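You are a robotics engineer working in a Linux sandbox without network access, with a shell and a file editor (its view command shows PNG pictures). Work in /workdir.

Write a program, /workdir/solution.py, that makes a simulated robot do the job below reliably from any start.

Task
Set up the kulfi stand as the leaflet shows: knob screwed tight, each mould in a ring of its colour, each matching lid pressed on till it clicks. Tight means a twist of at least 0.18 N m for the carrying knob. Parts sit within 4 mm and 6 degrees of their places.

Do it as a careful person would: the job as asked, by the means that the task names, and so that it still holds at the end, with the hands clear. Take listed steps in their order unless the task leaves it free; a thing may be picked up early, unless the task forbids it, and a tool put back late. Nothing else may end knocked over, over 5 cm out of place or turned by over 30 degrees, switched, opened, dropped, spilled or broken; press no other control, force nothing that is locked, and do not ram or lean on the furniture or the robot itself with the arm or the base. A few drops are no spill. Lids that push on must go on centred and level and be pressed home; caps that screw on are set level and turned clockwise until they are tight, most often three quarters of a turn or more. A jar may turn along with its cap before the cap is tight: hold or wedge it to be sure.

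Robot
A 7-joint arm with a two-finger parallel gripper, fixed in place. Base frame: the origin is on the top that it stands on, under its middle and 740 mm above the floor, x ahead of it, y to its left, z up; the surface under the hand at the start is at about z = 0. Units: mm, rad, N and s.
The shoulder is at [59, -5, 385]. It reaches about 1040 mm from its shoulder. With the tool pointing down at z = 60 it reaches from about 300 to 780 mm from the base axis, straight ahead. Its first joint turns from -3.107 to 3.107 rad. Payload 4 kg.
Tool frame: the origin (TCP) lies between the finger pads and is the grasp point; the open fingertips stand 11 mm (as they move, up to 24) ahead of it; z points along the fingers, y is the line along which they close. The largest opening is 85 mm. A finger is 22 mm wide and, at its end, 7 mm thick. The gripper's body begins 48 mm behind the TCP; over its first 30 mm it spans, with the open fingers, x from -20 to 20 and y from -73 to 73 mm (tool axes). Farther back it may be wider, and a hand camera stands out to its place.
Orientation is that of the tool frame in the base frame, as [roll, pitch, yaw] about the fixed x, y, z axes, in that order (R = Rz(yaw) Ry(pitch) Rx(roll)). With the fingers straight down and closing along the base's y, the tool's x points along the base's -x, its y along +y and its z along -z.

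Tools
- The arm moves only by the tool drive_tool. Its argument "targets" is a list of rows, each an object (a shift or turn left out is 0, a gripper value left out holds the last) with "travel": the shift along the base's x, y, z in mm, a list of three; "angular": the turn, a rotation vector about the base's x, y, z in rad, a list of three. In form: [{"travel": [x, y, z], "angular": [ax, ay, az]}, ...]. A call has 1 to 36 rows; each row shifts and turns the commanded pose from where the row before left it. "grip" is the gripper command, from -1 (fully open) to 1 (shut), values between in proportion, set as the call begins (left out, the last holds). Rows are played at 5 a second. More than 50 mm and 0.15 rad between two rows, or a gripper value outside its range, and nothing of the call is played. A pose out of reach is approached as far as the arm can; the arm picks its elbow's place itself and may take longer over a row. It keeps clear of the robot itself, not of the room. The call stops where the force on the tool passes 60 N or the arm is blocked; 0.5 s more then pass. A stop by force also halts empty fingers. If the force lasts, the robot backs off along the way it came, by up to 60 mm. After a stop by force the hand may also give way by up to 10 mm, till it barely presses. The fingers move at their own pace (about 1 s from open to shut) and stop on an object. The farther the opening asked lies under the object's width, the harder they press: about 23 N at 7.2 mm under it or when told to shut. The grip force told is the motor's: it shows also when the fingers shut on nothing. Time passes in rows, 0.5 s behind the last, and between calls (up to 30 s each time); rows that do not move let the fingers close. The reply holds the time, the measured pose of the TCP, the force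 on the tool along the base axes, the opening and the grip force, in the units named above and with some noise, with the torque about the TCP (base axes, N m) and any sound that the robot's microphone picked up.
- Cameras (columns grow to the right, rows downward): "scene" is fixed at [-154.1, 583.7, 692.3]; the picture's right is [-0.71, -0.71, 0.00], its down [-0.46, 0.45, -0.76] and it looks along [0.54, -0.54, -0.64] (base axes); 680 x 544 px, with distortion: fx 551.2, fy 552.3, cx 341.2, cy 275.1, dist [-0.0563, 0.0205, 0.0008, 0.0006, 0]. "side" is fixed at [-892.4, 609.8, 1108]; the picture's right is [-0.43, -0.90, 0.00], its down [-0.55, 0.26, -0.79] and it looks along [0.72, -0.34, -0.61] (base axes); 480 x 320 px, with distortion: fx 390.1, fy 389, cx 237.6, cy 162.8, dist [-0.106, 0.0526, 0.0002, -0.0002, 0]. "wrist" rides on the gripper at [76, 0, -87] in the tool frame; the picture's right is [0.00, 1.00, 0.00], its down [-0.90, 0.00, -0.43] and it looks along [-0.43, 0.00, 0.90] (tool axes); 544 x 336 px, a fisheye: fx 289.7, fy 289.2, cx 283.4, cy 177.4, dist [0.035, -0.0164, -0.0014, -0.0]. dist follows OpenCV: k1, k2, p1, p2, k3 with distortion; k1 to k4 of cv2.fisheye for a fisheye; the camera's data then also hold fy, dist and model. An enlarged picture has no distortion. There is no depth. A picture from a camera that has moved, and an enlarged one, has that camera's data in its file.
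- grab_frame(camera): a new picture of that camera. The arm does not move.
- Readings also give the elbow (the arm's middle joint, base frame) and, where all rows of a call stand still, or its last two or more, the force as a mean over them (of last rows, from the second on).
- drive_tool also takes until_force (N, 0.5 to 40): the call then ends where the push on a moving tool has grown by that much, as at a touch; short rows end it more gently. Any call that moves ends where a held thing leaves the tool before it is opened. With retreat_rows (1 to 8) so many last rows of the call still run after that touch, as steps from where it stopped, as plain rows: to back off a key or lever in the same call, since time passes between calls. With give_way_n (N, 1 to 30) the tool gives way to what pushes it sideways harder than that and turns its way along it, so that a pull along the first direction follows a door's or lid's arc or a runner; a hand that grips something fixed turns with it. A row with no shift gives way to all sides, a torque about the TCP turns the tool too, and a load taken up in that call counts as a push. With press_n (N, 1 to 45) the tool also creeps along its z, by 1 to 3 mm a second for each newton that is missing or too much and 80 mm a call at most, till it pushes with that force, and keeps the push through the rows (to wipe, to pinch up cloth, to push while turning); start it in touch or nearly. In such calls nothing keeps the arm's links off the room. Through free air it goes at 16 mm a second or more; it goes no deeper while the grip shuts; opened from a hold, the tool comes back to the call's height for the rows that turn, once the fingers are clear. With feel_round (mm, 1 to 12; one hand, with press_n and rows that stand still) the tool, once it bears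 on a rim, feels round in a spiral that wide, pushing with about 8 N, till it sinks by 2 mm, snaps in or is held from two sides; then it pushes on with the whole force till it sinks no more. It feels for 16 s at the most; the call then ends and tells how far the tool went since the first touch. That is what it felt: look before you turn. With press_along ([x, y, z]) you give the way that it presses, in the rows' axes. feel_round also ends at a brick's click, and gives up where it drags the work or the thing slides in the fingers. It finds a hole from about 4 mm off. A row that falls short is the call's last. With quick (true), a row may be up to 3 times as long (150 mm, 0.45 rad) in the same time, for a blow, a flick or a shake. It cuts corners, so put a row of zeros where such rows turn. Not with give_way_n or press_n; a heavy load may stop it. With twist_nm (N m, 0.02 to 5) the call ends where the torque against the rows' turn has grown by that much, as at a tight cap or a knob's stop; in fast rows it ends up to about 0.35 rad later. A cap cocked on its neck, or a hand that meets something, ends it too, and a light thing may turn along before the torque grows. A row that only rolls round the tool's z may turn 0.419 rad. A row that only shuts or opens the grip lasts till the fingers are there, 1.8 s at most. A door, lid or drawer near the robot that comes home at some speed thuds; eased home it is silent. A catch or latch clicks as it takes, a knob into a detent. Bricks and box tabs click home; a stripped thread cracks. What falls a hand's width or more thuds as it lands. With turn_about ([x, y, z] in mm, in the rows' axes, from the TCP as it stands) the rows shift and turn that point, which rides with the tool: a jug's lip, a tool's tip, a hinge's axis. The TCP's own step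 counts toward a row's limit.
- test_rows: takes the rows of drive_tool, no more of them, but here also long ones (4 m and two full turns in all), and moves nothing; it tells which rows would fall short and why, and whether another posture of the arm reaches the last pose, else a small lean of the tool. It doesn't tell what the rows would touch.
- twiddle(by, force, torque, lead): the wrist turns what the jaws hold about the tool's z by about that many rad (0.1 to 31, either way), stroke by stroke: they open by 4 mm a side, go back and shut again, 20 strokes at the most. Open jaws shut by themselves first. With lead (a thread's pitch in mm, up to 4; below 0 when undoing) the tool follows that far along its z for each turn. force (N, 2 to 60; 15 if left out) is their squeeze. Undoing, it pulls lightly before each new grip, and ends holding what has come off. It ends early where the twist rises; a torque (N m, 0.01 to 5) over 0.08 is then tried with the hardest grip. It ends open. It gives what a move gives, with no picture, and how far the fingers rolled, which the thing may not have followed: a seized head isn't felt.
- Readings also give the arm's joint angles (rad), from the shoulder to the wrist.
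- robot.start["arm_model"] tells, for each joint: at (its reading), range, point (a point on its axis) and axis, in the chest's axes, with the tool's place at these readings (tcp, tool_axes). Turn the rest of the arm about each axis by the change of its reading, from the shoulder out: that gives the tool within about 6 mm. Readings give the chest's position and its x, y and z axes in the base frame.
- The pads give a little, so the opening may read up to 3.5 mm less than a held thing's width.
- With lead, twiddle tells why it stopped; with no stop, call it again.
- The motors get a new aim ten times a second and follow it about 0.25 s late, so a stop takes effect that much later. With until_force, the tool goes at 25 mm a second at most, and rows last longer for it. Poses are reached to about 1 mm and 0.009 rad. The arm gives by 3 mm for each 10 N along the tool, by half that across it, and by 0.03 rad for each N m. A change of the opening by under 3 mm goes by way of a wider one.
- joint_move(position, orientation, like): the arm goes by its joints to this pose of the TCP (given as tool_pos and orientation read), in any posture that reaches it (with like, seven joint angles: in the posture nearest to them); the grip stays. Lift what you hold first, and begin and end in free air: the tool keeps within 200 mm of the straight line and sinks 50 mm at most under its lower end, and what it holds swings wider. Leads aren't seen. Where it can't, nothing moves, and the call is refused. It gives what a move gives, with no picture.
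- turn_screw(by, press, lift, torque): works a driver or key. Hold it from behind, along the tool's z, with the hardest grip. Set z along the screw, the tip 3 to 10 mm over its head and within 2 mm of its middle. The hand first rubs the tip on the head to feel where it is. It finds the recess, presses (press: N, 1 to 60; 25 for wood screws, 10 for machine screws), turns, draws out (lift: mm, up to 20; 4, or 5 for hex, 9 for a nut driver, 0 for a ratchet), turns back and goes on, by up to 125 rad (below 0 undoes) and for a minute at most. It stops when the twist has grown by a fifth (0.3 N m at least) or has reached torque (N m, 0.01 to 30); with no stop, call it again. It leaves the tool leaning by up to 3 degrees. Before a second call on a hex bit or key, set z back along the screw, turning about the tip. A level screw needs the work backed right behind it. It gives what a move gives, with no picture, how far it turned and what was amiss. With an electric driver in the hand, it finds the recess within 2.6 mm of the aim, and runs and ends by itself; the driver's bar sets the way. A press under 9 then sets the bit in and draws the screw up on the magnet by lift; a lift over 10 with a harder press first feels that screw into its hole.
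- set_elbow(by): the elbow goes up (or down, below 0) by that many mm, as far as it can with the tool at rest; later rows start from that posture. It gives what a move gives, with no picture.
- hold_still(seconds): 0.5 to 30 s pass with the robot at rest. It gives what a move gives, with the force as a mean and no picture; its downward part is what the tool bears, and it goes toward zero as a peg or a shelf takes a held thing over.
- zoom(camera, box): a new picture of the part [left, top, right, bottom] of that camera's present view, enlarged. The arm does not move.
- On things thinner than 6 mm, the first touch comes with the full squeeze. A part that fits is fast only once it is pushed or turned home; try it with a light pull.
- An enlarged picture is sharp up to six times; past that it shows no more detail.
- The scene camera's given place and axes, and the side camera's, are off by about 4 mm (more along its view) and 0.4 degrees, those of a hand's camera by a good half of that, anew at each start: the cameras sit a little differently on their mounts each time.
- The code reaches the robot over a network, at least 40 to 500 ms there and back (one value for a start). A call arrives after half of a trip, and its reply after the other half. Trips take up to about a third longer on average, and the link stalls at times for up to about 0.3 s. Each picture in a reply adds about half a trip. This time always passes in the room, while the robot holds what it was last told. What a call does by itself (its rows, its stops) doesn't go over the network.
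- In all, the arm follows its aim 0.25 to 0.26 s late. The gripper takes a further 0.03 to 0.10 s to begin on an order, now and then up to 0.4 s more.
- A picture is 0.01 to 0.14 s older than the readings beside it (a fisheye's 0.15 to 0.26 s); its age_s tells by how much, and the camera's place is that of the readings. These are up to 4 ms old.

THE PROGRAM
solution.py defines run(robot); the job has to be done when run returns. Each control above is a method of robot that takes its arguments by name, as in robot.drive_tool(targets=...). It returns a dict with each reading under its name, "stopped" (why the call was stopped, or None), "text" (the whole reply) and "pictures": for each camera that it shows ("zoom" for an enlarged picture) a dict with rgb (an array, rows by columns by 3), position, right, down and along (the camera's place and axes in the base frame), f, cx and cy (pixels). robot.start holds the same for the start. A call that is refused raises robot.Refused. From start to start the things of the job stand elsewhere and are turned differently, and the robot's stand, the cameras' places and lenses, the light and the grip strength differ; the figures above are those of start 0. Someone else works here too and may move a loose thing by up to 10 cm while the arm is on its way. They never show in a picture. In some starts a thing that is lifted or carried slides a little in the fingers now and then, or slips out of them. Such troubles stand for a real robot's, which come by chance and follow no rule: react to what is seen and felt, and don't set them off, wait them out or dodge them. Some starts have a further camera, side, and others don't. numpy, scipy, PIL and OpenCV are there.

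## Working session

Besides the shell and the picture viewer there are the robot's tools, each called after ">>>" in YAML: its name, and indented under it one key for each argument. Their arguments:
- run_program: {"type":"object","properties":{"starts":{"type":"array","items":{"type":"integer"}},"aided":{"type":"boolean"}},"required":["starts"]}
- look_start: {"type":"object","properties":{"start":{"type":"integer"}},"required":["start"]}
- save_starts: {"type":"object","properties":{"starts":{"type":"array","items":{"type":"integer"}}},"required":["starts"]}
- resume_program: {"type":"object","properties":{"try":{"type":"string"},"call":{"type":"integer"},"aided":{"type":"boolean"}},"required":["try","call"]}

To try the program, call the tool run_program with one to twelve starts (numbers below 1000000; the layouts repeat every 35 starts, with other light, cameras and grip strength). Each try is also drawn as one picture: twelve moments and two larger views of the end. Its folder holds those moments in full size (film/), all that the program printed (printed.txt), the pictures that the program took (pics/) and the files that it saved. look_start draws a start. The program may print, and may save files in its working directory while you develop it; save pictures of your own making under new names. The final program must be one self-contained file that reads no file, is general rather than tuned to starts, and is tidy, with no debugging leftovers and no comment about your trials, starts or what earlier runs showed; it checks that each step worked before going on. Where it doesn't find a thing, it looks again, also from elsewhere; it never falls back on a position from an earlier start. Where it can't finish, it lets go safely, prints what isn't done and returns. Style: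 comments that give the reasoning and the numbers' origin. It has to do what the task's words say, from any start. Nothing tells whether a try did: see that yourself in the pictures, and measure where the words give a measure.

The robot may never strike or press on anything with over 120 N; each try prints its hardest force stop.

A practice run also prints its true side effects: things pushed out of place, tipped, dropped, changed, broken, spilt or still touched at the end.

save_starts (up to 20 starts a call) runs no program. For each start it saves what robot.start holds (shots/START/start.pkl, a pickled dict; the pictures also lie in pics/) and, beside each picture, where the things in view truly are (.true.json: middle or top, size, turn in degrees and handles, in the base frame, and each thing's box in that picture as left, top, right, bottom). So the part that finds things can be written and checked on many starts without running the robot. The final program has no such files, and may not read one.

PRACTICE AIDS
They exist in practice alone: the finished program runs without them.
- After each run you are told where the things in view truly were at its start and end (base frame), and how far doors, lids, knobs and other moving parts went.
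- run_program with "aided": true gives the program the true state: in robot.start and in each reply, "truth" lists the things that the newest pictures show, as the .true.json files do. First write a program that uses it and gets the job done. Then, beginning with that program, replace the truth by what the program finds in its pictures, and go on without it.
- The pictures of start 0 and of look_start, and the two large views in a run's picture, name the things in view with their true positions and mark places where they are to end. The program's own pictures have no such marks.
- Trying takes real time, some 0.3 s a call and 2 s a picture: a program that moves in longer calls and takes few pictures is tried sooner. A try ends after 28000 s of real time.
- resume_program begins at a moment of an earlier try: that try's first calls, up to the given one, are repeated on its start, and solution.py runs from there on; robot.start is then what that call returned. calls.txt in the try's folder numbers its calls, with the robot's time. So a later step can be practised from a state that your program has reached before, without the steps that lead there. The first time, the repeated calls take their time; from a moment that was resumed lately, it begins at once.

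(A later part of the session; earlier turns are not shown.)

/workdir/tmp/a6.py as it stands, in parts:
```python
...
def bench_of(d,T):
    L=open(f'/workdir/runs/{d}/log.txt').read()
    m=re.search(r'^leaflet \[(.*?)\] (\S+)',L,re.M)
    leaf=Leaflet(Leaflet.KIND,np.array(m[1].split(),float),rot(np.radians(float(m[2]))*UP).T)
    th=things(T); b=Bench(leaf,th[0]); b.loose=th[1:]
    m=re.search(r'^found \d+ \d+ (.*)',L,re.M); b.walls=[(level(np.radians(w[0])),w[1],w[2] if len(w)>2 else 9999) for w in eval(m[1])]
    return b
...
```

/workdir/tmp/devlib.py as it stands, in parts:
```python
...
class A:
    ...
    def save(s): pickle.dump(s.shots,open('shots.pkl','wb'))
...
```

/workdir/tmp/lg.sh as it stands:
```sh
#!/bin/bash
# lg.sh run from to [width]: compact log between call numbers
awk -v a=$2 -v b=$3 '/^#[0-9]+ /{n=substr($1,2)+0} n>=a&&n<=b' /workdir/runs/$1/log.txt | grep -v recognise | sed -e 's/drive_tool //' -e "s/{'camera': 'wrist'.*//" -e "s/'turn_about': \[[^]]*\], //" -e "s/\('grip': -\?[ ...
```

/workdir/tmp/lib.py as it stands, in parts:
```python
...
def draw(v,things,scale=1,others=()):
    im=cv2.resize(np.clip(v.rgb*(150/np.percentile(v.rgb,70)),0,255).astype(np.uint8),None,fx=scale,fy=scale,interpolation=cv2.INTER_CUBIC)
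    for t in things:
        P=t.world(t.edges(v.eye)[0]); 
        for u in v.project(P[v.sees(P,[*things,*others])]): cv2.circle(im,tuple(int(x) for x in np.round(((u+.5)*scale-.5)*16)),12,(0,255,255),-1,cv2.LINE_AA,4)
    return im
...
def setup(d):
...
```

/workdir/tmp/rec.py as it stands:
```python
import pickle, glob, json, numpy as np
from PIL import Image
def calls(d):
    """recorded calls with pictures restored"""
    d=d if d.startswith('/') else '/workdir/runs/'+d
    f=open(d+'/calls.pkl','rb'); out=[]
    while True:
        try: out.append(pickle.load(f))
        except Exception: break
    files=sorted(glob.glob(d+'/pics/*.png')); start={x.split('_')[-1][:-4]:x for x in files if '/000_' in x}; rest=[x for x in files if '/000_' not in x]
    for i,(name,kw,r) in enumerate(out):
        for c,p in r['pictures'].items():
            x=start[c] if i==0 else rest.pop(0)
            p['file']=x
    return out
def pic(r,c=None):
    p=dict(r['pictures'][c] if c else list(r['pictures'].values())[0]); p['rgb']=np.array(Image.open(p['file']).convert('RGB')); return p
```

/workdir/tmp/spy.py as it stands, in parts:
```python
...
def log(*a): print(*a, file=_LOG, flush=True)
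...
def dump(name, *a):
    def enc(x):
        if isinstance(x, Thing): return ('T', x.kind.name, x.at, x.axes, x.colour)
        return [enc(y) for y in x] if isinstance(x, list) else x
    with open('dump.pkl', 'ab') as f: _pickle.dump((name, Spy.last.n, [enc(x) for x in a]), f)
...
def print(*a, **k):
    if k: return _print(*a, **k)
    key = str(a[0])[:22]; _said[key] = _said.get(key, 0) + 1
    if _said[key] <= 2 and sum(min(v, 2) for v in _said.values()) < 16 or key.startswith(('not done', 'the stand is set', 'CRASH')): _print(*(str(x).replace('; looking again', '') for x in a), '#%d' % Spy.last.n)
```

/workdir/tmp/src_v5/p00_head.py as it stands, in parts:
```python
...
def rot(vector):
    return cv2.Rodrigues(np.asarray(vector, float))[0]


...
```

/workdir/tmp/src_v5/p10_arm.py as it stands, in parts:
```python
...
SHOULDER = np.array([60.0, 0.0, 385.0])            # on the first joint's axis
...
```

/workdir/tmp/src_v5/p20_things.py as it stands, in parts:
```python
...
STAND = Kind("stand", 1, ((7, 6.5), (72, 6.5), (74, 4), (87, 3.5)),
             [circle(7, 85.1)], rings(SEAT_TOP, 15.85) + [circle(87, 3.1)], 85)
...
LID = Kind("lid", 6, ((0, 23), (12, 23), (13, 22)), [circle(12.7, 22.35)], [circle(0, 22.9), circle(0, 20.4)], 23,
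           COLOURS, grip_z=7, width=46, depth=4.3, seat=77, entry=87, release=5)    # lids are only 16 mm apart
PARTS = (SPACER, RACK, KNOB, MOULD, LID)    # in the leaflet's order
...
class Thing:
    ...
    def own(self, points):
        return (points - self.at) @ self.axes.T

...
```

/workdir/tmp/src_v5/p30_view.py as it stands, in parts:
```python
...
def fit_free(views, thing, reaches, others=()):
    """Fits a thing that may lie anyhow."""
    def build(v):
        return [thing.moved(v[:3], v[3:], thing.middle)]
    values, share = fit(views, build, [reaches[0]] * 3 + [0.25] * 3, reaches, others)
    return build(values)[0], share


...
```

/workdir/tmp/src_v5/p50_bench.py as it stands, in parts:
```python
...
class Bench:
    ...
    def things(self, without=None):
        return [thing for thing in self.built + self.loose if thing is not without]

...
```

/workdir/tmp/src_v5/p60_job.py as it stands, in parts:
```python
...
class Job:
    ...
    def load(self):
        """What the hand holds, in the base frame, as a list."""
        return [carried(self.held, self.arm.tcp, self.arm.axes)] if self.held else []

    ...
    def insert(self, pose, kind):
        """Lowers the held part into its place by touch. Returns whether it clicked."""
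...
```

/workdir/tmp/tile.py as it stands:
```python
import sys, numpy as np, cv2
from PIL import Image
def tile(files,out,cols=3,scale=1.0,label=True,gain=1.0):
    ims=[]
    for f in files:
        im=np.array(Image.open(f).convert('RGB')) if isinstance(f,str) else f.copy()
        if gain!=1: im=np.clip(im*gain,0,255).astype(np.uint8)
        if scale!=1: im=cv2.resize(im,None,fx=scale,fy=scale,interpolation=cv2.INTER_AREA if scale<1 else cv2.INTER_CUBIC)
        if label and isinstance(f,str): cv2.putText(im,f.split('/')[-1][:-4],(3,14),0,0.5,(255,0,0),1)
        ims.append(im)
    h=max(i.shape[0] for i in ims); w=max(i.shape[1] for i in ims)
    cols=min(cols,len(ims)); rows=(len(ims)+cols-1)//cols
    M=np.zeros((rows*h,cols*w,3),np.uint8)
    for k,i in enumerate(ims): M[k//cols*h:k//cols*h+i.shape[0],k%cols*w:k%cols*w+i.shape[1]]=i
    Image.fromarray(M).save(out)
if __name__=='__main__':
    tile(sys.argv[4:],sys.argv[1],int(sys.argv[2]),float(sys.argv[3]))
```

View /workdir/runs/031_start5/film.png

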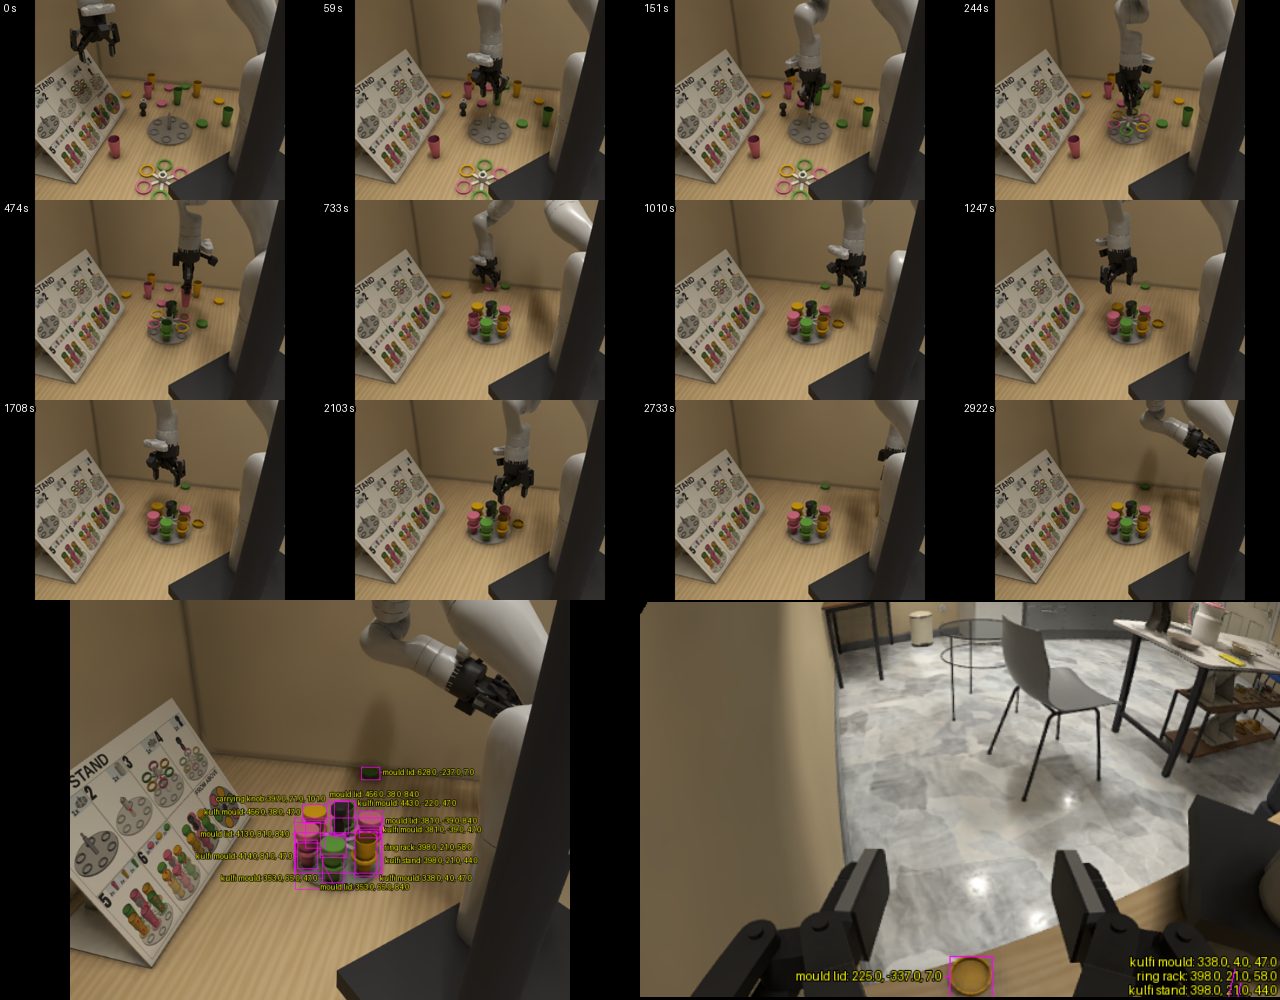

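```bash
cd /workdir && tmp/lg.sh 031_start5 384 700 230 | grep -v '^#' | grep -v guesses | cut -c1-230 | sed -e "s/, {centre.*//" | head -60
```

```text
place yellow lid [338.96   5.38  77.  ] merit 5.6 [339.14   5.43 102.     0.28   0.01   0.  ]
TROUBLE stopped in row 12: the held thing left the tool
   stand [398.55  21.93   0.  ] 15.7 0.64 truth [0.6, 0.9, -0.5, -0.3]
     stained [364. -98.  23.] 1.36 | [ 620. -234.   23.] 0.89 | [438.  26.  72.] 0.84 | [368.  -6. 111.] 0.78 | [438. -24. 111.] 0.75 | [416. 100.  23.] 0.73 | [350.  30.  23.] 0.70 |
search yellow lid [393.56 -64.38 154.7 ]
   close [363.56 -98.38  23.  ] (array([367.15, -95.62,   4.92]), array([ 0.06,  0.01, -1.  ]), 0.48, ([7.1, -0.6, -2.1]
   close [ 619.56 -234.38   23.  ] (array([ 622.12, -238.88,   23.93]), array([ 0.86,  0.5 , -0.1 ]), 0.35, ([-5.9, -1.9, 16.9]
   close [437.56  25.62  72.  ] (array([439.23,  25.31,  65.28]), array([0.76, 0.61, 0.23]), 0.51, ([-16.8, -12.7, -18.7]
TROUBLE the yellow lid is not near [394. -64.]
   stand [398.37  22.16   0.  ] 15.7 0.59 truth [0.4, 1.2, -0.5, -0.3]
     stained [362. -92.  23.] 1.46 | [476.  24.  23.] 0.97 | [ 620. -234.   23.] 0.89 | [436.  28.  72.] 0.82 | [444.  52.  30.] 0.79 | [366.   2. 111.] 0.75 | [418.   2. 111.] 0.72 |
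search yellow lid [387.85 -37.58   0.  ]
   close [475.85  24.42  23.  ] (array([474.81,  18.94,  26.89]), array([-0.99,  0.14, -0.08]), 0.57, ([18.8, -19.1, -57.1]
   close [443.85  52.42  30.  ] (array([438.24,  50.18,  35.45]), array([ 0.28, -0.95,  0.1 ]), 0.62, ([-17.8, 12.2, -48.6]
   close [365.85   2.42 111.  ] (array([369.77,   3.09, 105.81]), array([-0.72, -0.69,  0.09]), 0.50, ([-11.2, 42.1, 21.8]
TROUBLE the yellow lid is not near [388. -38.]
     stained [ 355. -107.   23.] 1.34 | [501.   3.  72.] 0.93 | [431. -51.  30.] 0.86 | [373. -59.  30.] 0.83 | [311. -13.  72.] 0.79 | [ 319. -129.   23.] 0.70 |
search yellow lid [ 175.22 -309.23    0.  ]
   close [ 351.22 -115.23   23.  ] (array([ 362.95, -100.15,    4.85]), array([0.03, 0.09, 1.  ]), 0.47, ([2.9, -5.2, -2.1]
   close [501.22   2.77  72.  ] (array([494.2 ,   1.98,  63.56]), array([-0.91,  0.26,  0.34]), 0.32, ([38.2, -36.0, -20.4]
   close [431.22 -51.23  30.  ] (array([431.29, -48.61,  22.2 ]), array([-0.44,  0.9 ,  0.04]), 0.50, ([50.3, -9.6, -61.8]
TROUBLE the yellow lid is not near [ 175. -309.]
     stained [ 369. -100.   23.] 1.60 | [433.  28.  30.] 0.93 | [353.  40. 111.] 0.92 | [389. -36. 111.] 0.90 | [377.  38.  72.] 0.89 | [423.  54. 111.] 0.89 | [409.  36.  72.] 0.87 | [465. -18. 111.] 0.87 | [437.  -2.  30.] 0.87 
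search yellow lid [ 682.52 -273.62    0.  ]
   close [352.52  40.38 111.  ] (array([356.6 ,  42.99, 105.48]), array([-0.54,  0.83,  0.13]), 0.44, ([3.6, -22.0, 21.5]
   close [388.52 -35.62 111.  ] (array([381.46, -31.78,  98.73]), array([-0.89,  0.46,  0.02]), 0.32, ([0.5, 7.2, 14.7]
   close [376.52  38.38  72.  ] (array([379.73,  37.22,  71.53]), array([ 0.04, -1.  , -0.02]), 0.47, ([26.7, -27.8, -12.5]
TROUBLE the yellow lid is not near [ 683. -274.]
     stained [-18. 347.  23.] 1.34 | [322. -23.  72.] 1.34 | [-62. 391.  23.] 1.24 | [300.  23. 111.] 1.14 | [328. -55.  72.] 0.99 | [460. -49.  23.] 0.90 | [-34. 363.  23.] 0.89 | [424.  59.  30.] 0.87 | [358.  47.  23.] 0.87 | [
search yellow lid [242.2  275.14   0.  ]
   close [338.62   5.63  83.5 ] (array([340.72,   2.59,  79.75]), array([-0.02, -0.07,  1.  ]), 0.55, ([-40.3, 41.6, -4.2]
   close [-17.8  347.14  23.  ] (array([-16.3 , 345.04,  20.36]), array([ 0.5 ,  0.87, -0.06]), 0.23, ([-369.3, 280.0, -63.6]
   close [322.2  -22.86  72.  ] (array([331.78, -21.96,  63.86]), array([-0.53, -0.85,  0.03]), 0.39, ([-49.2, 17.0, -20.1]
TROUBLE the yellow lid is not near [242. 275.]
     stained [440.  32.  23.] 1.05 | [480.  60.  72.] 1.05 | [424.  54. 111.] 1.03 | [448.   6.  30.] 0.97 | [424. -36.  72.] 0.90 | [442.  92. 111.] 0.86 | [468.  -0.  30.] 0.79 | [398.  52.  72.] 0.74 | [400. -56.  23.] 0.71 | [
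search yellow lid [728.29 125.67   0.  ]
   close [480.29  59.67  72.  ] (array([480.59,  59.51,  74.55]), array([0.95, 0.32, 0.02]), 0.44, ([24.6, 21.5, -9.4]
   close [448.29   5.67  30.  ] (array([449.27,   3.37,  30.99]), array([-0.01,  1.  , -0.01]), 0.51, ([-6.7, -34.6, -53.0]
   close [420.29  51.67 111.  ] (array([414.1,  50.4, 102.9]), array([-0.79,  0.59,  0.13]), 0.49, ([1.1, -30.6, 18.9]
TROUBLE the yellow lid is not near [728. 126.]
     stained [ 615. -249.   23.] 0.93 |
search yellow lid [ 419.29 -577.33    0.  ]
TROUBLE the yellow lid is not near [ 419. -577.]
     stained [247. 809.  23.] 0.72 |
search yellow lid [540.6  481.06   0.  ]
   close [246.6  809.06  23.  ] (array([246.99, 811.59,  19.95]), array([0.69, 0.69, 0.19]), 0.42, ([-166.0, 730.6, -64.1]
TROUBLE the yellow lid is not near [541. 481.]
   stand [398.86  21.96   0.  ] 15.7 0.62 truth [0.9, 1.0, -0.5, -0.3]
     stained [364. -96.  23.] 1.34 | [ 620. -234.   23.] 0.91 | [438.  26.  72.] 0.85 | [472.  26.  30.] 0.84 | [440.  60.  23.] 0.79 | [368.  -6. 111.] 0.77 | [  94. -168.   23.] 0.76 | [426.  96.  23.] 0.76 | [420.  -0. 111.] 0.
search yellow lid [393.56 -64.38 154.7 ]
   close [363.56 -96.38  23.  ] (array([367.86, -94.88,  21.37]), array([ 0.97, -0.15,  0.18]), 0.43, ([7.9, 0.1, 14.4]
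   close [ 619.56 -234.38   23.  ] (array([ 620.48, -239.36,   22.22]), array([ 0.86,  0.47, -0.21]), 0.31, ([-7.5, -2.4, 15.2]
   close [437.56  25.62  72.  ] (array([433.52,  21.13,  72.82]), array([-0.15,  0.99, -0.01]), 0.52, ([-22.5, -16.9, -11.2]
TROUBLE the yellow lid is not near [394. -64.]
   stand [398.69  21.98   0.  ] 15.6 0.61 truth [0.7, 1.0, -0.5, -0.4]
     stained [364. -96.  23.] 1.43 | [476.  24.  23.] 0.91 | [ 612. -232.   23.] 0.91 | [460.  40.  14.] 0.82 | [438.  30.  72.] 0.77 | [352.  50. 111.] 0.77 | [366.   2. 111.] 0.74 | [436.  78.  30.] 0.70 | [ 58. 270.  23.] 0.70 
search yellow lid [387.85 -37.58   0.  ]
   close [475.85  24.42  23.  ] (array([457.68,  14.81,  55.01]), array([-0.51,  0.84,  0.18]), 0.57, ([1.7, -23.2, -29.0]
   close [459.85  40.42  13.5 ] (array([441.16,  54.45,  22.  ]), array([0.9 , 0.42, 0.06]), 0.50, ([-14.8, 16.4, -62.0]
   close [351.85  50.42 111.  ] (array([356.45,  46.62,  95.91]), array([-0.53,  0.84,  0.06]), 0.38, ([3.5, -18.4, 11.9]
```

```bash
cd /workdir && tmp/lg.sh 031_start5 700 1200 230 | grep -v '^#' | grep -v 'guesses\|stained\|   stand' | cut -c1-200 | sed -e "s/, {centre.*//" | awk '/^pick|^set down|^place|held|nudge|TROUBLE [^t]|TROUBLE there|0\.[6-9][0-9]?, \(/' | uniq -c | head -50; tail -5 runs/031_start5/log.txt | cut -c1-250; cat tmp/lib.py tmp/a6.py tmp/a29.py tmp/sh2.py | head -120
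```

```text
      1    close [445.85  54.42  23.  ] (array([445.61,  55.22,  26.83]), array([-0.16, -0.97,  0.2 ]), 0.62, ([-10.4, 17.2, -57.2]
      1    close [365.56 -94.38  23.  ] (array([362.47, -93.89,   7.5 ]), array([ 0.07,  0.  , -1.  ]), 0.65, ([2.5, 1.1, 0.5]
      1 pick yellow lid [362.02 -93.9   14.49] merit -127.4 [ 356.35 -103.63   26.12   -2.13   -0.72    0.  ]
      1 place None None merit -inf None
      1 set down yellow lid 1.2 6 [ 520.91 -177.38   21.44] -25.079218054376256 [ 522.54 -162.05   33.58   -1.68    1.26    0.  ]
      1    close [ 519.83 -220.84    6.5 ] (array([ 520.92, -218.29,    5.44]), array([ 0.04,  0.01, -1.  ]), 0.86, ([0.9, 0.7, -1.6]
      1 pick yellow lid [ 520.65 -218.35   13.93] merit -127.3 [ 512.4  -226.02   26.12   -2.41   -0.72    0.  ]
      1 place None None merit -inf None
      1 set down yellow lid 1.2 14 [ 509.57 -196.51   21.44] -25.419094213010034 [ 513.97 -181.27   39.7    -1.85    1.26    0.  ]
      1    close [ 489.41 -237.81    6.5 ] (array([ 491.47, -238.79,    5.6 ]), array([ 0.02, -0.01, -1.  ]), 0.86, ([0.5, 1.2, -1.4]
      1 pick yellow lid [ 491.36 -238.7    13.48] merit -124.8 [ 483.48 -247.09   26.12   -2.34   -0.72    0.  ]
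      1 place None None merit -inf None
      1 set down yellow lid 1.2 6 [ 425.56 -200.72   21.44] -22.004515655486692 [ 436.24 -189.57   34.53   -2.33    1.22    0.  ]
      1    close [ 396.11 -229.12   23.  ] (array([ 393.92, -229.3 ,    5.89]), array([-0.08, -0.05, -1.  ]), 0.71, ([0.9, 0.7, -1.1]
      1 pick yellow lid [ 394.42 -228.99   14.93] merit -118.5 [ 385.14 -236.82   26.12   -2.43   -0.72    0.  ]
      1 place None None merit -inf None
      1 set down yellow lid 1.2 6 [ 394.42 -228.99   21.44] -16.138494789603726 [ 405.15 -219.8    35.39   -2.43    1.14    0.  ]
      1    close [ 360.45 -259.5    23.  ] (array([ 359.8 , -258.2 ,    5.95]), array([ 0.01,  0.02, -1.  ]), 0.86, ([0.8, 0.8, -1.0]
      1 pick yellow lid [ 359.73 -258.36   13.56] merit -126.2 [ 349.51 -263.38   26.12   -2.67   -0.72    0.  ]
      1 place None None merit -inf None
      1 set down yellow lid 1.2 6 [ 359.73 -258.36   21.44] -23.342653444324938 [ 372.95 -249.35   32.83   -2.54    1.24    0.  ]
      1    close [ 319.38 -283.84   23.  ] (array([ 321.81, -284.69,    5.56]), array([-0.01, -0.  , -1.  ]), 0.88, ([0.8, 0.3, -1.4]
      1 pick yellow lid [ 321.89 -284.68   13.28] merit -123.9 [ 310.99 -288.65   26.12   -2.79   -0.72    0.  ]
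      1 place None None merit -inf None
      1 set down yellow lid 1.2 6 [ 340.81 -271.52   21.44] -21.416033061761787 [ 354.12 -263.53   33.19   -2.6     1.21    0.  ]
      1    close [ 310.11 -293.5     6.5 ] (array([ 311.32, -296.07,    9.74]), array([-0.01, -0.06, -1.  ]), 0.71, ([1.3, -1.1, 2.7]
      1 pick yellow lid [ 311.39 -295.66   14.36] merit -122.7 [ 300.35 -299.63   26.12   -2.83   -0.72    0.  ]
      1 place None None merit -inf None
      1 set down yellow lid 1.2 6 [ 311.39 -295.66   21.44] -20.151958437556836 [ 325.27 -289.08   34.77   -2.7     1.19    0.  ]
      1    close [ 274.44 -315.62   23.  ] (array([ 271.83, -315.5 ,    5.41]), array([ 0.02, -0.03, -1.  ]), 0.86, ([0.8, 0.5, -1.6]
      1 pick yellow lid [ 271.7  -315.34   13.7 ] merit -125.6 [ 260.94 -319.24   26.12   -2.81   -0.72    0.  ]
      1 place None None merit -inf None
      1 set down yellow lid 1.2 6 [ 291.54 -305.5    21.44] -22.902198898599266 [ 306.36 -299.47   32.66   -2.75    1.23    0.  ]
      1    close [ 255.15 -317.03   23.  ] (array([ 258.64, -318.39,   10.01]), array([ 0.03,  0.  , -1.  ]), 0.71, ([1.6, -0.4, 3.0]
      1 pick yellow lid [ 258.46 -318.41   13.6 ] merit -126.7 [ 247.29 -320.27   26.12   -2.98   -0.72    0.  ]
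      1 set down yellow lid 1.2 6 [ 265.08 -316.88   21.44] -24.187229412179505 [ 280.11 -309.74   32.94   -2.7     1.25    0.  ]
#1155 set_elbow {'by': 300} t 2914.0 [280.2, -309.3, 53.9] F [0.0, 0.4, 0.6] Mz -0.03 w 45.1 q [-0.3  1.4  0.1  1.4  0.6  1.4 -2.8]  {'out of reach, approached as far as the arm can': 'row 1'}
#1156 drive_tool {'until_force': 3, 'n': 1, 'd': [0.0, 0.0, -21.7]} t 2915.8 [280.5, -309.2, 32.2] F [-0.2, 0.4, -0.2] Mz 0.01 w 45.1 q [-0.3  1.5  0.1  1.4  0.6  1.4 -2.8]  
#1157 drive_tool {'grip': -0.5058823529411764, 'n': 1, 'd': [0.0, 0.0, 0.0]} t 2917.8 [280.4, -309.1, 32.4] F [0.7, 0.0, 0.4] Mz 0.06 w 63.8 q [-0.3  1.5  0.1  1.4  0.6  1.4 -2.8]  
#1158 drive_tool {'n': 6, 'd': [0.0, 0.0, 112.6]} t 2919.9 [280.9, -309.8, 145.2] F [0.2, -0.3, 0.1] Mz 0.04 w 63.8 q [-0.3  1.2  0.1  1.5  0.7  1.5 -2.8]  
#1159 drive_tool {'n': 6, 'd': [0.0, 0.0, 134.8]} t 2922.1 [281.0, -308.3, 278.1] F [0.7, 0.3, 0.1] Mz 0.01 w 63.8 q [-0.3  0.9  0.2  1.6  0.7  1.6 -2.6]  
import sys,glob,pickle,time; sys.path.insert(0,'/workdir/tmp')
from rec import calls,pic
from tile import tile
def log(*a): pass
for _f in sorted(glob.glob('/workdir/src/p*.py')): exec(compile(open(_f).read(),_f,'exec'))
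np.set_printoptions(precision=2,suppress=True,linewidth=190)
NAME={'kulfi stand':STAND,'spacer tube':SPACER,'ring rack':RACK,'carrying knob':KNOB,'kulfi mould':MOULD,'mould lid':LID}
def views(d,kinds=('wrist',),mount=np.zeros(6)):
    C=calls(d); out=[]; st=C[0][2]
    for i,(n,k,r) in enumerate(C):
        if 'tool_pos' in r: st=r
        if i and r['pictures'] and k.get('camera')=='wrist' and list(r['pictures'])[0] in kinds:
            p=pic(r); v=View(p,mount,(np.array(st['tool_pos']),Rotation.from_euler('xyz',st['orientation']).as_matrix().T,st['opening'])); v.rgb=p['rgb']; v.n=i; v.truth=r.get('truth'); out.append(v)
    return out,C[0][2].get('truth')
def draw(v,things,scale=1,others=()):
    im=cv2.resize(np.clip(v.rgb*(150/np.percentile(v.rgb,70)),0,255).astype(np.uint8),None,fx=scale,fy=scale,interpolation=cv2.INTER_CUBIC)
    for t in things:
        P=t.world(t.edges(v.eye)[0]); 
        for u in v.project(P[v.sees(P,[*things,*others])]): cv2.circle(im,tuple(int(x) for x in np.round(((u+.5)*scale-.5)*16)),12,(0,255,255),-1,cv2.LINE_AA,4)
    return im
import re
def setup(d):
    V,T=views(d,('wrist','zoom'))
    m=re.search(r'calibrate \[(.*?)\] \[(.*?)\] (0\.[789]|1)',open(f'/workdir/runs/{d}/log.txt').read())
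    mount=np.r_[np.array(m[1].split(),float)[3:],np.array(m[2].split(),float)/1000]
    import os
    if not os.path.exists(f'/workdir/tmp/mountc_{d}.npy') and d<'031':
        L=open(f'/workdir/runs/{d}/log.txt').read(); m=re.search(r'^calibrate \[(.*?)\] \[(.*?)\] (0\.[789]|1)',L,re.M); D={v.n:v for v in V}
        W=[D[int(n)] for n in re.findall(r'^#(\d+) zoom',L[:m.start()],re.M)[-3:]]; stand=things(W[-1].truth)[0]; stand.at[2]=0
        x,s=fit(W,lambda v:[stand.moved([v[0],v[1],0],v[2]*UP)],[8,8,.1,3,3,3,.005,.005,.005],(20,10,6,3,1.5,1,.7),remount=True); np.save(f'/workdir/tmp/mountc_{d}.npy',x[3:])
    if d<'031': mount=np.load(f'/workdir/tmp/mountc_{d}.npy')
    m=re.search(r'^leaflet \[(.*?)\] (\S+)',open(f'/workdir/runs/{d}/log.txt').read(),re.M)
    L=Leaflet(Leaflet.KIND,np.array(m[1].split(),float),rot(np.radians(float(m[2]))*UP).T)
    for v in V: v.remount(mount); v.blank(L.corners())
    return {v.n:v for v in V},T
def things(T):
    out=[]
    for t in T:
        if t['name'] not in NAME: continue
        k=NAME[t['name']]; out.append(Thing(k,np.array(t['centre'])-UP*k.height/2,rot(np.radians(t['yaw'])*UP).T))
    return sorted(out,key=lambda t:t.kind is not STAND)
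import sys; sys.path.insert(0,'/workdir/tmp')
from lib import *
def bench_of(d,T):
    L=open(f'/workdir/runs/{d}/log.txt').read()
    m=re.search(r'^leaflet \[(.*?)\] (\S+)',L,re.M)
    leaf=Leaflet(Leaflet.KIND,np.array(m[1].split(),float),rot(np.radians(float(m[2]))*UP).T)
    th=things(T); b=Bench(leaf,th[0]); b.loose=th[1:]
    m=re.search(r'^found \d+ \d+ (.*)',L,re.M); b.walls=[(level(np.radians(w[0])),w[1],w[2] if len(w)>2 else 9999) for w in eval(m[1])]
    return b
if __name__=='__main__':
    d='026_start10'; C=calls(d); b=bench_of(d,C[0][2]['truth'])
    rack=[t for t in b.loose if t.kind is RACK][0]; b.loose.remove(rack)
    for dy in (0,-10,-25):
      for h in (1.55,0.5):
        r=rack.moved([0,dy,0]); pose=np.array([-8.9,264.9+dy,34,h,-0.12]); held=in_hand(r,pose[:3],tool_axes(pose))
        t=time.time()
        try: print(np.array(b.route(raised(pose,18),np.array([216,186,138,1.54,-.12]),hand_points(26,held))).round(1).tolist())
        except Trouble as e: print(e)
        print(time.time()-t)
import sys,os; sys.path.insert(0,'/workdir/tmp')
from a6 import *
class FakeArm: pose=np.array([400,0,200,0,0.,0])
def job_of(b):
    j=Job.__new__(Job); j.bench=b; j.arm=FakeArm(); j.ring_colours=[]; return j
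if __name__=='__main__':
 for d in sys.argv[1:]:
  V,T=setup(d); b=bench_of(d,T); mount=np.load(f'mountc_{d}.npy'); W,_=views(d,('wrist',),np.zeros(6)); W=W[:12]
  t0=time.time(); L=find_leaflet(Plan(W[:9],(-400,-1000),(1200,1000),4))
  for v in W: v.remount(mount)
  L1,s1=fit_standing(W,L,(6,4,2.5))
  for v in W: v.blank(L.corners())
  L2,s2=fit_standing(W,L,(6,4,2.5))
  print(d,*['%s %.2f |'%(b.leaflet.own(l.at)[:2],np.degrees(l.turn-b.leaflet.turn)) for l in (L,L1,L2)],'%.2f %.2f'%(s1,s2))
  if d.endswith('19'):
    b.leaflet=L2; sp=[t for t in b.loose if t.kind is SPACER][0]; sp.colour='white'; print(L2.own(sp.at)); m,p=job_of(b).best_grip(sp); print(m,p)
    if p is not None: print([b.clearance(raised(p,z)[None],hand_points(42),sp) for z in (0,25,70,100)], posture(p)[2])
# sh2.py run n1 n2 ... : shows the pictures of these log calls side by side
import sys; sys.path.insert(0,'/workdir/tmp')
from lib import *
from PIL import Image
d=sys.argv[1]; C=calls(d); ims=[]
for n in map(int,sys.argv[2:]):
    im=pic(C[n][2])['rgb']; im=np.clip(im*(150/np.percentile(im,70)),0,255).astype(np.uint8)
    s=440/im.shape[0]; ims.append(cv2.resize(im,None,fx=s,fy=s,interpolation=cv2.INTER_CUBIC)[:440])
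rows=[]; row=[]
for im in ims:
    if sum(i.shape[1] for i in row)+im.shape[1]>1500: rows.append(row); row=[]
    row.append(im)
rows.append(row); W=max(sum(i.shape[1] for i in r) for r in rows)
Image.fromarray(np.vstack([np.pad(np.hstack(r),((0,0),(0,W-sum(i.shape[1] for i in r)),(0,0))) for r in rows])).save('/workdir/tmp/v.png')
```

```bash
cd /workdir/tmp && cat > b1.py <<'E'
import sys,os; sys.path.insert(0,'/workdir/tmp')
from a6 import *
done=set()
for d in sorted(os.listdir('../runs'))[::-1]:
    k=int(d.split('start')[1])%35
    if k in done or not os.path.exists(f'../runs/{d}/log.txt') or not os.path.exists(f'../runs/{d}/calls.pkl'): continue
    try:
        C=calls(d); T=C[0][2]['truth']; b=bench_of(d,T)
    except Exception as e: continue
    done.add(k)
    P=np.array([b.leaflet.own(t.at) for t in b.things()]); r=b.leaflet.own(SHOULDER*[1,1,0])
    print(d, 'back %4d %4d across %4d %4d'%(P[:,0].min(),P[:,0].max(),P[:,1].min(),P[:,1].max()),'robot',r[:2].round(), 'walls',[(int(f-b.leaflet.at@n),'W' if h>999 else 'f') for n,f,h in b.walls])
E
python3 b1.py
```

```text
031_start5 back -434   35 across -460  128 robot [-482.   98.] walls [(486, 'W'), (240, 'W'), (307, 'f')]
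031_start28 back -420   62 across -535   11 robot [-413.   83.] walls [(584, 'W'), (240, 'W'), (300, 'f')]
031_start27 back -419  106 across -434  144 robot [-388.  263.] walls [(482, 'W'), (226, 'W'), (317, 'f')]
031_start19 back -479  124 across -466   96 robot [-474.  184.] walls [(502, 'W'), (243, 'W'), (650, 'W')]
031_start14 back -481    2 across -400  164 robot [-490.  236.] walls [(472, 'W'), (211, 'W'), (330, 'f')]
031_start0 back -465   69 across -493  110 robot [-477.   43.] walls [(521, 'W'), (226, 'W'), (299, 'f')]
030_start33 back -425  115 across -468  130 robot [-431.  200.] walls [(502, 'W'), (224, 'W'), (304, 'f')]
030_start31 back -539   60 across -428  169 robot [-498.  244.] walls [(458, 'W'), (290, 'f'), (337, 'f')]
030_start30 back -453  -50 across -397  186 robot [-484.  310.] walls [(444, 'W'), (220, 'W'), (353, 'f')]
030_start3 back -485   46 across -448   70 robot [-468.  140.] walls [(510, 'W'), (238, 'W'), (292, 'f')]
030_start29 back -502   32 across -400  153 robot [-444.  178.] walls [(472, 'W'), (211, 'W'), (326, 'f')]
030_start26 back -461   40 across -417  140 robot [-491.  274.] walls [(472, 'W'), (209, 'W'), (312, 'f')]
030_start25 back -432   49 across -421  154 robot [-447.  223.] walls [(471, 'W'), (218, 'W'), (326, 'f')]
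030_start24 back -486   12 across -421  132 robot [-490.  226.] walls [(477, 'W'), (217, 'W'), (303, 'f')]
030_start23 back -486   90 across -395  119 robot [-391.  227.] walls [(478, 'W'), (220, 'W'), (296, 'f')]
030_start2 back -441   74 across -410  187 robot [-493.  178.] walls [(470, 'W'), (211, 'W'), (312, 'f')]
030_start12 back -478   35 across -415  173 robot [-534.  320.] walls [(472, 'W'), (295, 'f'), (320, 'f')]
029_start9 back -470  134 across -570   44 robot [-470.  102.] walls [(590, 'W'), (238, 'W'), (290, 'f')]
029_start4 back -461  -29 across -409  164 robot [-352.  325.] walls [(454, 'W'), (227, 'W'), (321, 'f')]
029_start21 back -439   62 across -421  171 robot [-492.  273.] walls [(474, 'W'), (216, 'W'), (346, 'f')]
029_start20 back -404   90 across -509   67 robot [-492.  168.] walls [(542, 'W'), (226, 'W'), (297, 'f')]
029_start18 back -455   22 across -427  188 robot [-484.  149.] walls [(454, 'W'), (225, 'W'), (319, 'f')]
029_start17 back -395   40 across -472  114 robot [-494.  187.] walls [(495, 'W'), (219, 'W'), (296, 'f')]
029_start15 back -474   51 across -419  142 robot [-537.  202.] walls [(489, 'W'), (209, 'W'), (325, 'f')]
027_start7 back -410   33 across -441   91 robot [-426.  214.] walls [(491, 'W'), (217, 'W'), (756, 'W')]
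027_start6 back -401   48 across -394  147 robot [-392.  224.] walls [(468, 'W'), (208, 'W'), (779, 'W')]
027_start11 back -463   35 across -447  138 robot [-494.  224.] walls [(472, 'W'), (203, 'W'), (777, 'W')]
027_start10 back -487   58 across -420  128 robot [-435.   61.] walls [(469, 'W'), (208, 'W'), (646, 'W')]
027_start1 back -427   35 across -428  137 robot [-493.  182.] walls [(453, 'W'), (208, 'W'), (624, 'W')]
025_start32 back -506   97 across -421  232 robot [-445.  192.] walls [(456, 'W'), (207, 'W'), (742, 'W')]
024_start34 back -491   26 across -460  134 robot [-474.  136.] walls [(497, 'W'), (206, 'W'), (649, 'W')]
024_start16 back -479   22 across -414  153 robot [-456.  252.] walls [(475, 'W'), (224, 'W'), (727, 'W')]
024_start13 back -486  111 across -391  161 robot [-389.  171.] walls [(470, 'W'), (204, 'W'), (726, 'W')]
021_start8 back -450   20 across -436  133 robot [-440.  173.] walls [(464, 'W'), (209, 'W'), (614, 'W')]
021_start22 back -468   21 across -423  142 robot [-493.  276.] walls [(472, 'W'), (205, 'W'), (826, 'W')]
```

```bash
cd /workdir/tmp && ./lg.sh 031_start5 388 404 140 | cut -c1-220 | grep -v 'n: ' ; cat > b2.py <<'E'
import sys,os; sys.path.insert(0,'/workdir/tmp')
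from lib import *
def dumps(d):
    out=[]; K={k.name:k for k in (STAND,*PARTS)}
    def dec(x):
        if isinstance(x,tuple) and x and isinstance(x[0],str) and x[0]=='T': return Thing(K[x[1]],x[2],x[3],x[4])
        return [dec(y) for y in x] if isinstance(x,list) else x
    if not os.path.exists(f'/workdir/runs/{d}/dump.pkl'): return out
    with open(f'/workdir/runs/{d}/dump.pkl','rb') as f:
        while True:
            try: n,c,a=pickle.load(f)
            except EOFError: return out
            out.append((n,c,dec(a)))
E
python3 - <<'E'
import sys; sys.path.insert(0,'/workdir/tmp')
from b2 import *
d='031_start5'; V,T=setup(d); D=dumps(d); n=D[0][1]
Z=[V[k] for k in sorted(V) if k>n][:3]; print([z.n for z in Z],[z.rgb.shape for z in Z])
lid=Thing(LID,np.array([360,-95,13.]),rot([np.pi,0,0]).T)
from PIL import Image
Image.fromarray(np.hstack([cv2.resize(draw(z,[lid]),(440,440)) for z in Z])).save('v.png')
print(fit_free(Z,lid,(2,1.5,1),D[0][2][2])[1])
E
```

```text
TROUBLE stopped in row 12: the held thing left the tool
#392 grab_frame 
#394 grab_frame 
#396 grab_frame 
   stand [398.55  21.93   0.  ] 15.7 0.64 truth [0.6, 0.9, -0.5, -0.3]
     stained [364. -98.  23.] 1.36 | [ 620. -234.   23.] 0.89 | [438.  26.  72.] 0.84 | [368.  -6. 111.] 0.78 | [438. -24. 111.] 0.75 | [416
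search yellow lid [393.56 -64.38 154.7 ]
#398 zoom 
#400 zoom 
#402 zoom 
     guesses [367. -96.   5.] [ 0.1  0.  -1. ] 0.48 73 | [368. -96.  24.] [-1.   0.1 -0.2] 0.46 62 | [368. -95.  24.] [ 1.  -0.1  0.2] 0.43 
   close [363.56 -98.38  23.  ] (array([367.15, -95.62,   4.92]), array([ 0.06,  0.01, -1.  ]), 0.48, ([7.1, -0.6, -2.1], {centre: [360.0, -
#404 zoom 
[49, 51, 53] [(544, 544, 3), (544, 544, 3), (544, 544, 3)]
0.0
```

View /workdir/tmp/v.png

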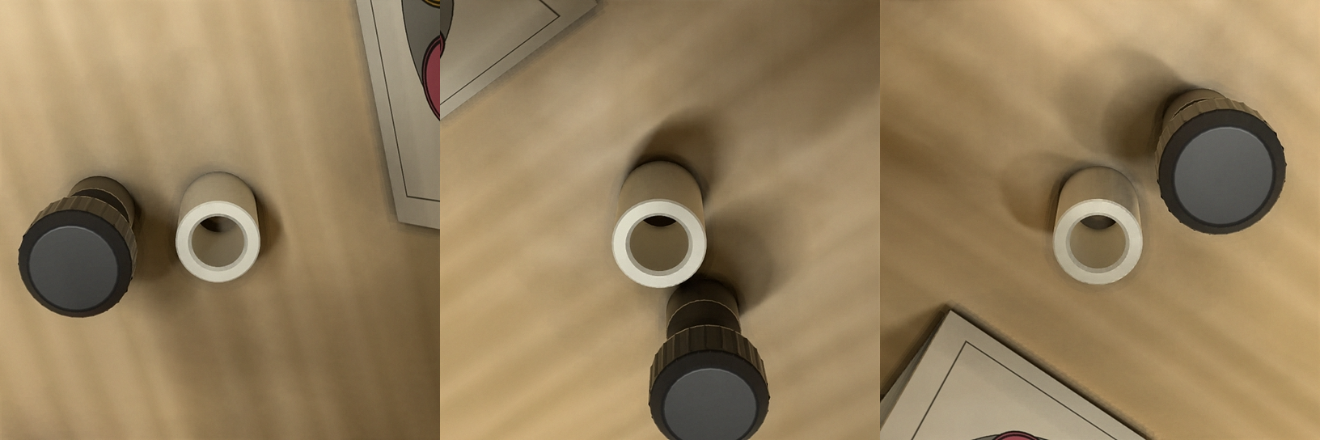

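```bash
cd /workdir/tmp && python3 - <<'E'
import sys; sys.path.insert(0,'/workdir/tmp')
from b2 import *
d='031_start5'; V,T=setup(d); D=dumps(d); n=D[1][1]
Z=[V[k] for k in sorted(V) if k>n][:3]; print([z.n for z in Z],[z.rgb.shape for z in Z])
lid=Thing(LID,np.array([360,-95,13.]),rot([np.pi,0,0]).T)
from PIL import Image
f,s=fit_free(Z,lid,(2,1.5,1),D[1][2][2]); print(f.middle,s)
Image.fromarray(np.hstack([cv2.resize(draw(z,[f]),(440,440)) for z in Z])).save('v.png')
E
./lg.sh 031_start5 28 48 200 | cut -c1-200 | grep -v 'seen\|stained'
```

```text
[376, 378, 380] [(336, 544, 3), (336, 544, 3), (336, 544, 3)]
[360.  -95.    6.5] 0.0
#28 {grip: 0.01, n: 1, } t 59.2 [398.4, 22.7, 169.2] F [-0.5, -0.4, 0.8] Mz 0.01 w 42.4  
pick white spacer [593.72  24.5    0.  ] merit 27.4 [593.72  24.5   42.13   2.01   0.     0.  ]
#29 {n: 8, d: [195.3, 1.8, -44.2]} t 61.9 [592.9, 23.2, 123.6] F [1.2, 0.3, -0.1] Mz -0.04 w 42.4  
#30 grab_frame 
   stand [396.02  23.3    0.  ] 14.9 0.87 truth [0.0, 2.3, -0.5, -0.1]
#31 {until_force: 6, n: 5, d: [0.2, 2.3, -57.2]} t 66.6 [594.1, 25.7, 67.9] F [-0.4, -0.3, 0.1] Mz -0.03 w 42.4  
#32 {n: 1, d: [-0.7, -0.2, -1.1]} t 67.7 [592.6, 25.6, 66.4] F [-1.0, 0.2, -0.3] Mz 0.01 w 42.4  
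#33 {until_force: 6, n: 1, d: [0.5, -0.1, -24.3]} t 69.6 [594.1, 26.5, 41.9] F [0.0, 0.8, -0.7] Mz -0.02 w 42.4  
#34 {grip: 1.0, n: 1, } t 71.4 [594.2, 26.2, 42.5] F [0.6, -0.4, 0.7] Mz -0.02 w 0.0  
TROUBLE the white spacer is not between the fingers
#35 {grip: 0.81, n: 1, } t 72.7 [594.2, 26.3, 42.4] F [-0.3, 0.0, -0.4] Mz 0.05 w 7.8  
#36 {until_force: 10, n: 4, d: [0.0, 0.0, 100.0]} t 77.7 [593.7, 25.5, 142.8] F [0.1, -0.3, -0.8] Mz -0.02 w 7.8  
#37 {grip: 0.01, n: 1, } t 79.3 [593.8, 25.6, 142.9] F [0.2, -0.5, 0.2] Mz 0.03 w 42.2  
pick white spacer [593.06  25.48   0.  ] merit 25.9 [593.06  25.48  42.13  -0.21   0.     0.  ]
#38 {n: 20, d: [-0.7, -0.1, -17.9]} t 84.4 [594.1, 27.1, 124.6] F [-0.7, -0.4, 0.5] Mz -0.01 w 42.2  
#39 grab_frame 
   by edges [-0.08  0.07  0.  ] 0.1282051282051282
TROUBLE the white spacer is not where it was
#40 {until_force: 10, n: 3, d: [0.0, 0.0, 55.4]} t 88.7 [594.9, 26.6, 180.3] F [0.5, 0.6, -1.0] Mz 0.0 w 42.2  
#41 {grip: -1.0, n: 1, } t 90.4 [594.8, 27.0, 180.4] F [0.4, -0.3, -0.6] Mz -0.02 w 85.3  
#42 {n: 16, d: [-1.7, -1.5, 79.6]} t 94.7 [592.0, 25.0, 259.5] F [-0.2, -0.5, 0.2] Mz 0.01 w 85.3  
#43 grab_frame 
#44 {n: 18, d: [1.1, 0.5, -39.5]} t 100.0 [593.9, 25.3, 220.4] F [0.1, 0.4, -0.5] Mz 0.03 w 85.3  
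#45 grab_frame 
#46 {n: 18, d: [-0.8, 0.2, 19.6]} t 105.3 [592.6, 24.6, 238.9] F [0.7, -0.9, -0.6] Mz -0.03 w 85.3  
#47 grab_frame 
   stand [396.36  22.96   0.  ] 14.9 0.62 truth [0.4, 2.0, -0.5, -0.1]
search white spacer [593.06  25.48   0.  ]
#48 {n: 5, d: [-21.5, 50.9, -49.9]} t 109.7 [570.6, 76.9, 189.8] F [0.7, 0.0, 0.6] Mz 0.01 w 85.3  
```

View /workdir/tmp/v.png

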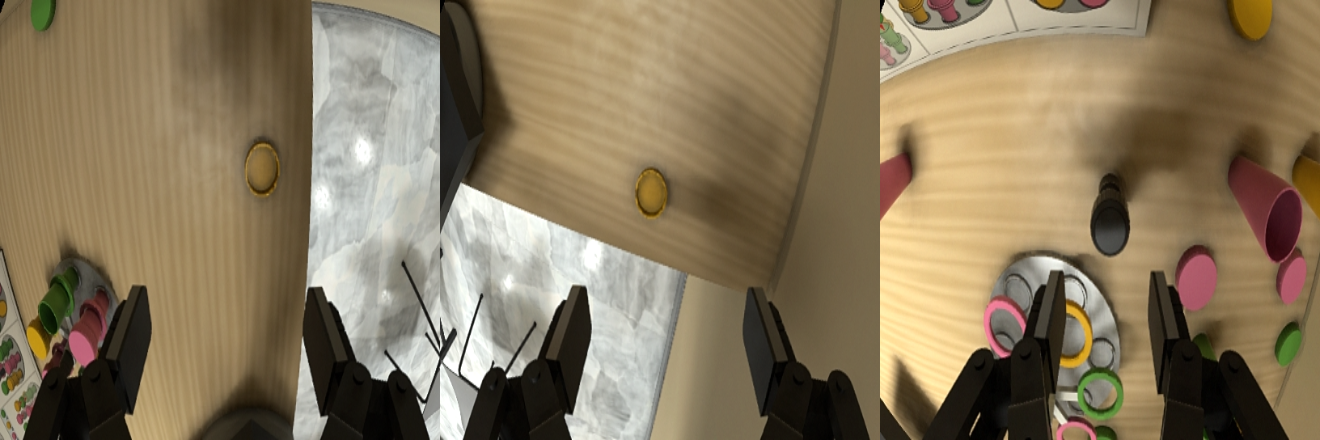

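```bash
cd /workdir/tmp && cat rec.py; ls ../runs/031_start5/pics | wc -l; ls ../runs/031_start5/pics | sed -n '1,6p;200,206p' ; ls ../runs/031_start5/pics | tail -4; python3 - <<'E'
import sys; sys.path.insert(0,'/workdir/tmp')
from b2 import *
print([(n,c) for n,c,a in dumps('031_start5')][:8])
C=calls('031_start5'); print([ (i,C[i][2]['text'][-120:]) for i in (392,398)])
E
```

```text
import pickle, glob, json, numpy as np
from PIL import Image
def calls(d):
    """recorded calls with pictures restored"""
    d=d if d.startswith('/') else '/workdir/runs/'+d
    f=open(d+'/calls.pkl','rb'); out=[]
    while True:
        try: out.append(pickle.load(f))
        except Exception: break
    files=sorted(glob.glob(d+'/pics/*.png')); start={x.split('_')[-1][:-4]:x for x in files if '/000_' in x}; rest=[x for x in files if '/000_' not in x]
    for i,(name,kw,r) in enumerate(out):
        for c,p in r['pictures'].items():
            x=start[c] if i==0 else rest.pop(0)
            p['file']=x
    return out
def pic(r,c=None):
    p=dict(r['pictures'][c] if c else list(r['pictures'].values())[0]); p['rgb']=np.array(Image.open(p['file']).convert('RGB')); return p
752
000_scene.json
000_scene.png
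000_side.json
000_side.png
000_wrist.json
000_wrist.png
254_zoom.png
264_zoom.json
264_zoom.png
267_wrist.json
267_wrist.png
274_zoom.json
274_zoom.png
997_zoom.json
997_zoom.png
999_zoom.json
999_zoom.png
[('search', 47), ('search', 374), ('search', 396), ('search', 423), ('search', 449), ('search', 475), ('search', 502), ('search', 528)]
[(392, 'taken'), (398, '3.42 times; it has an f, cx and cy of its own')]
```

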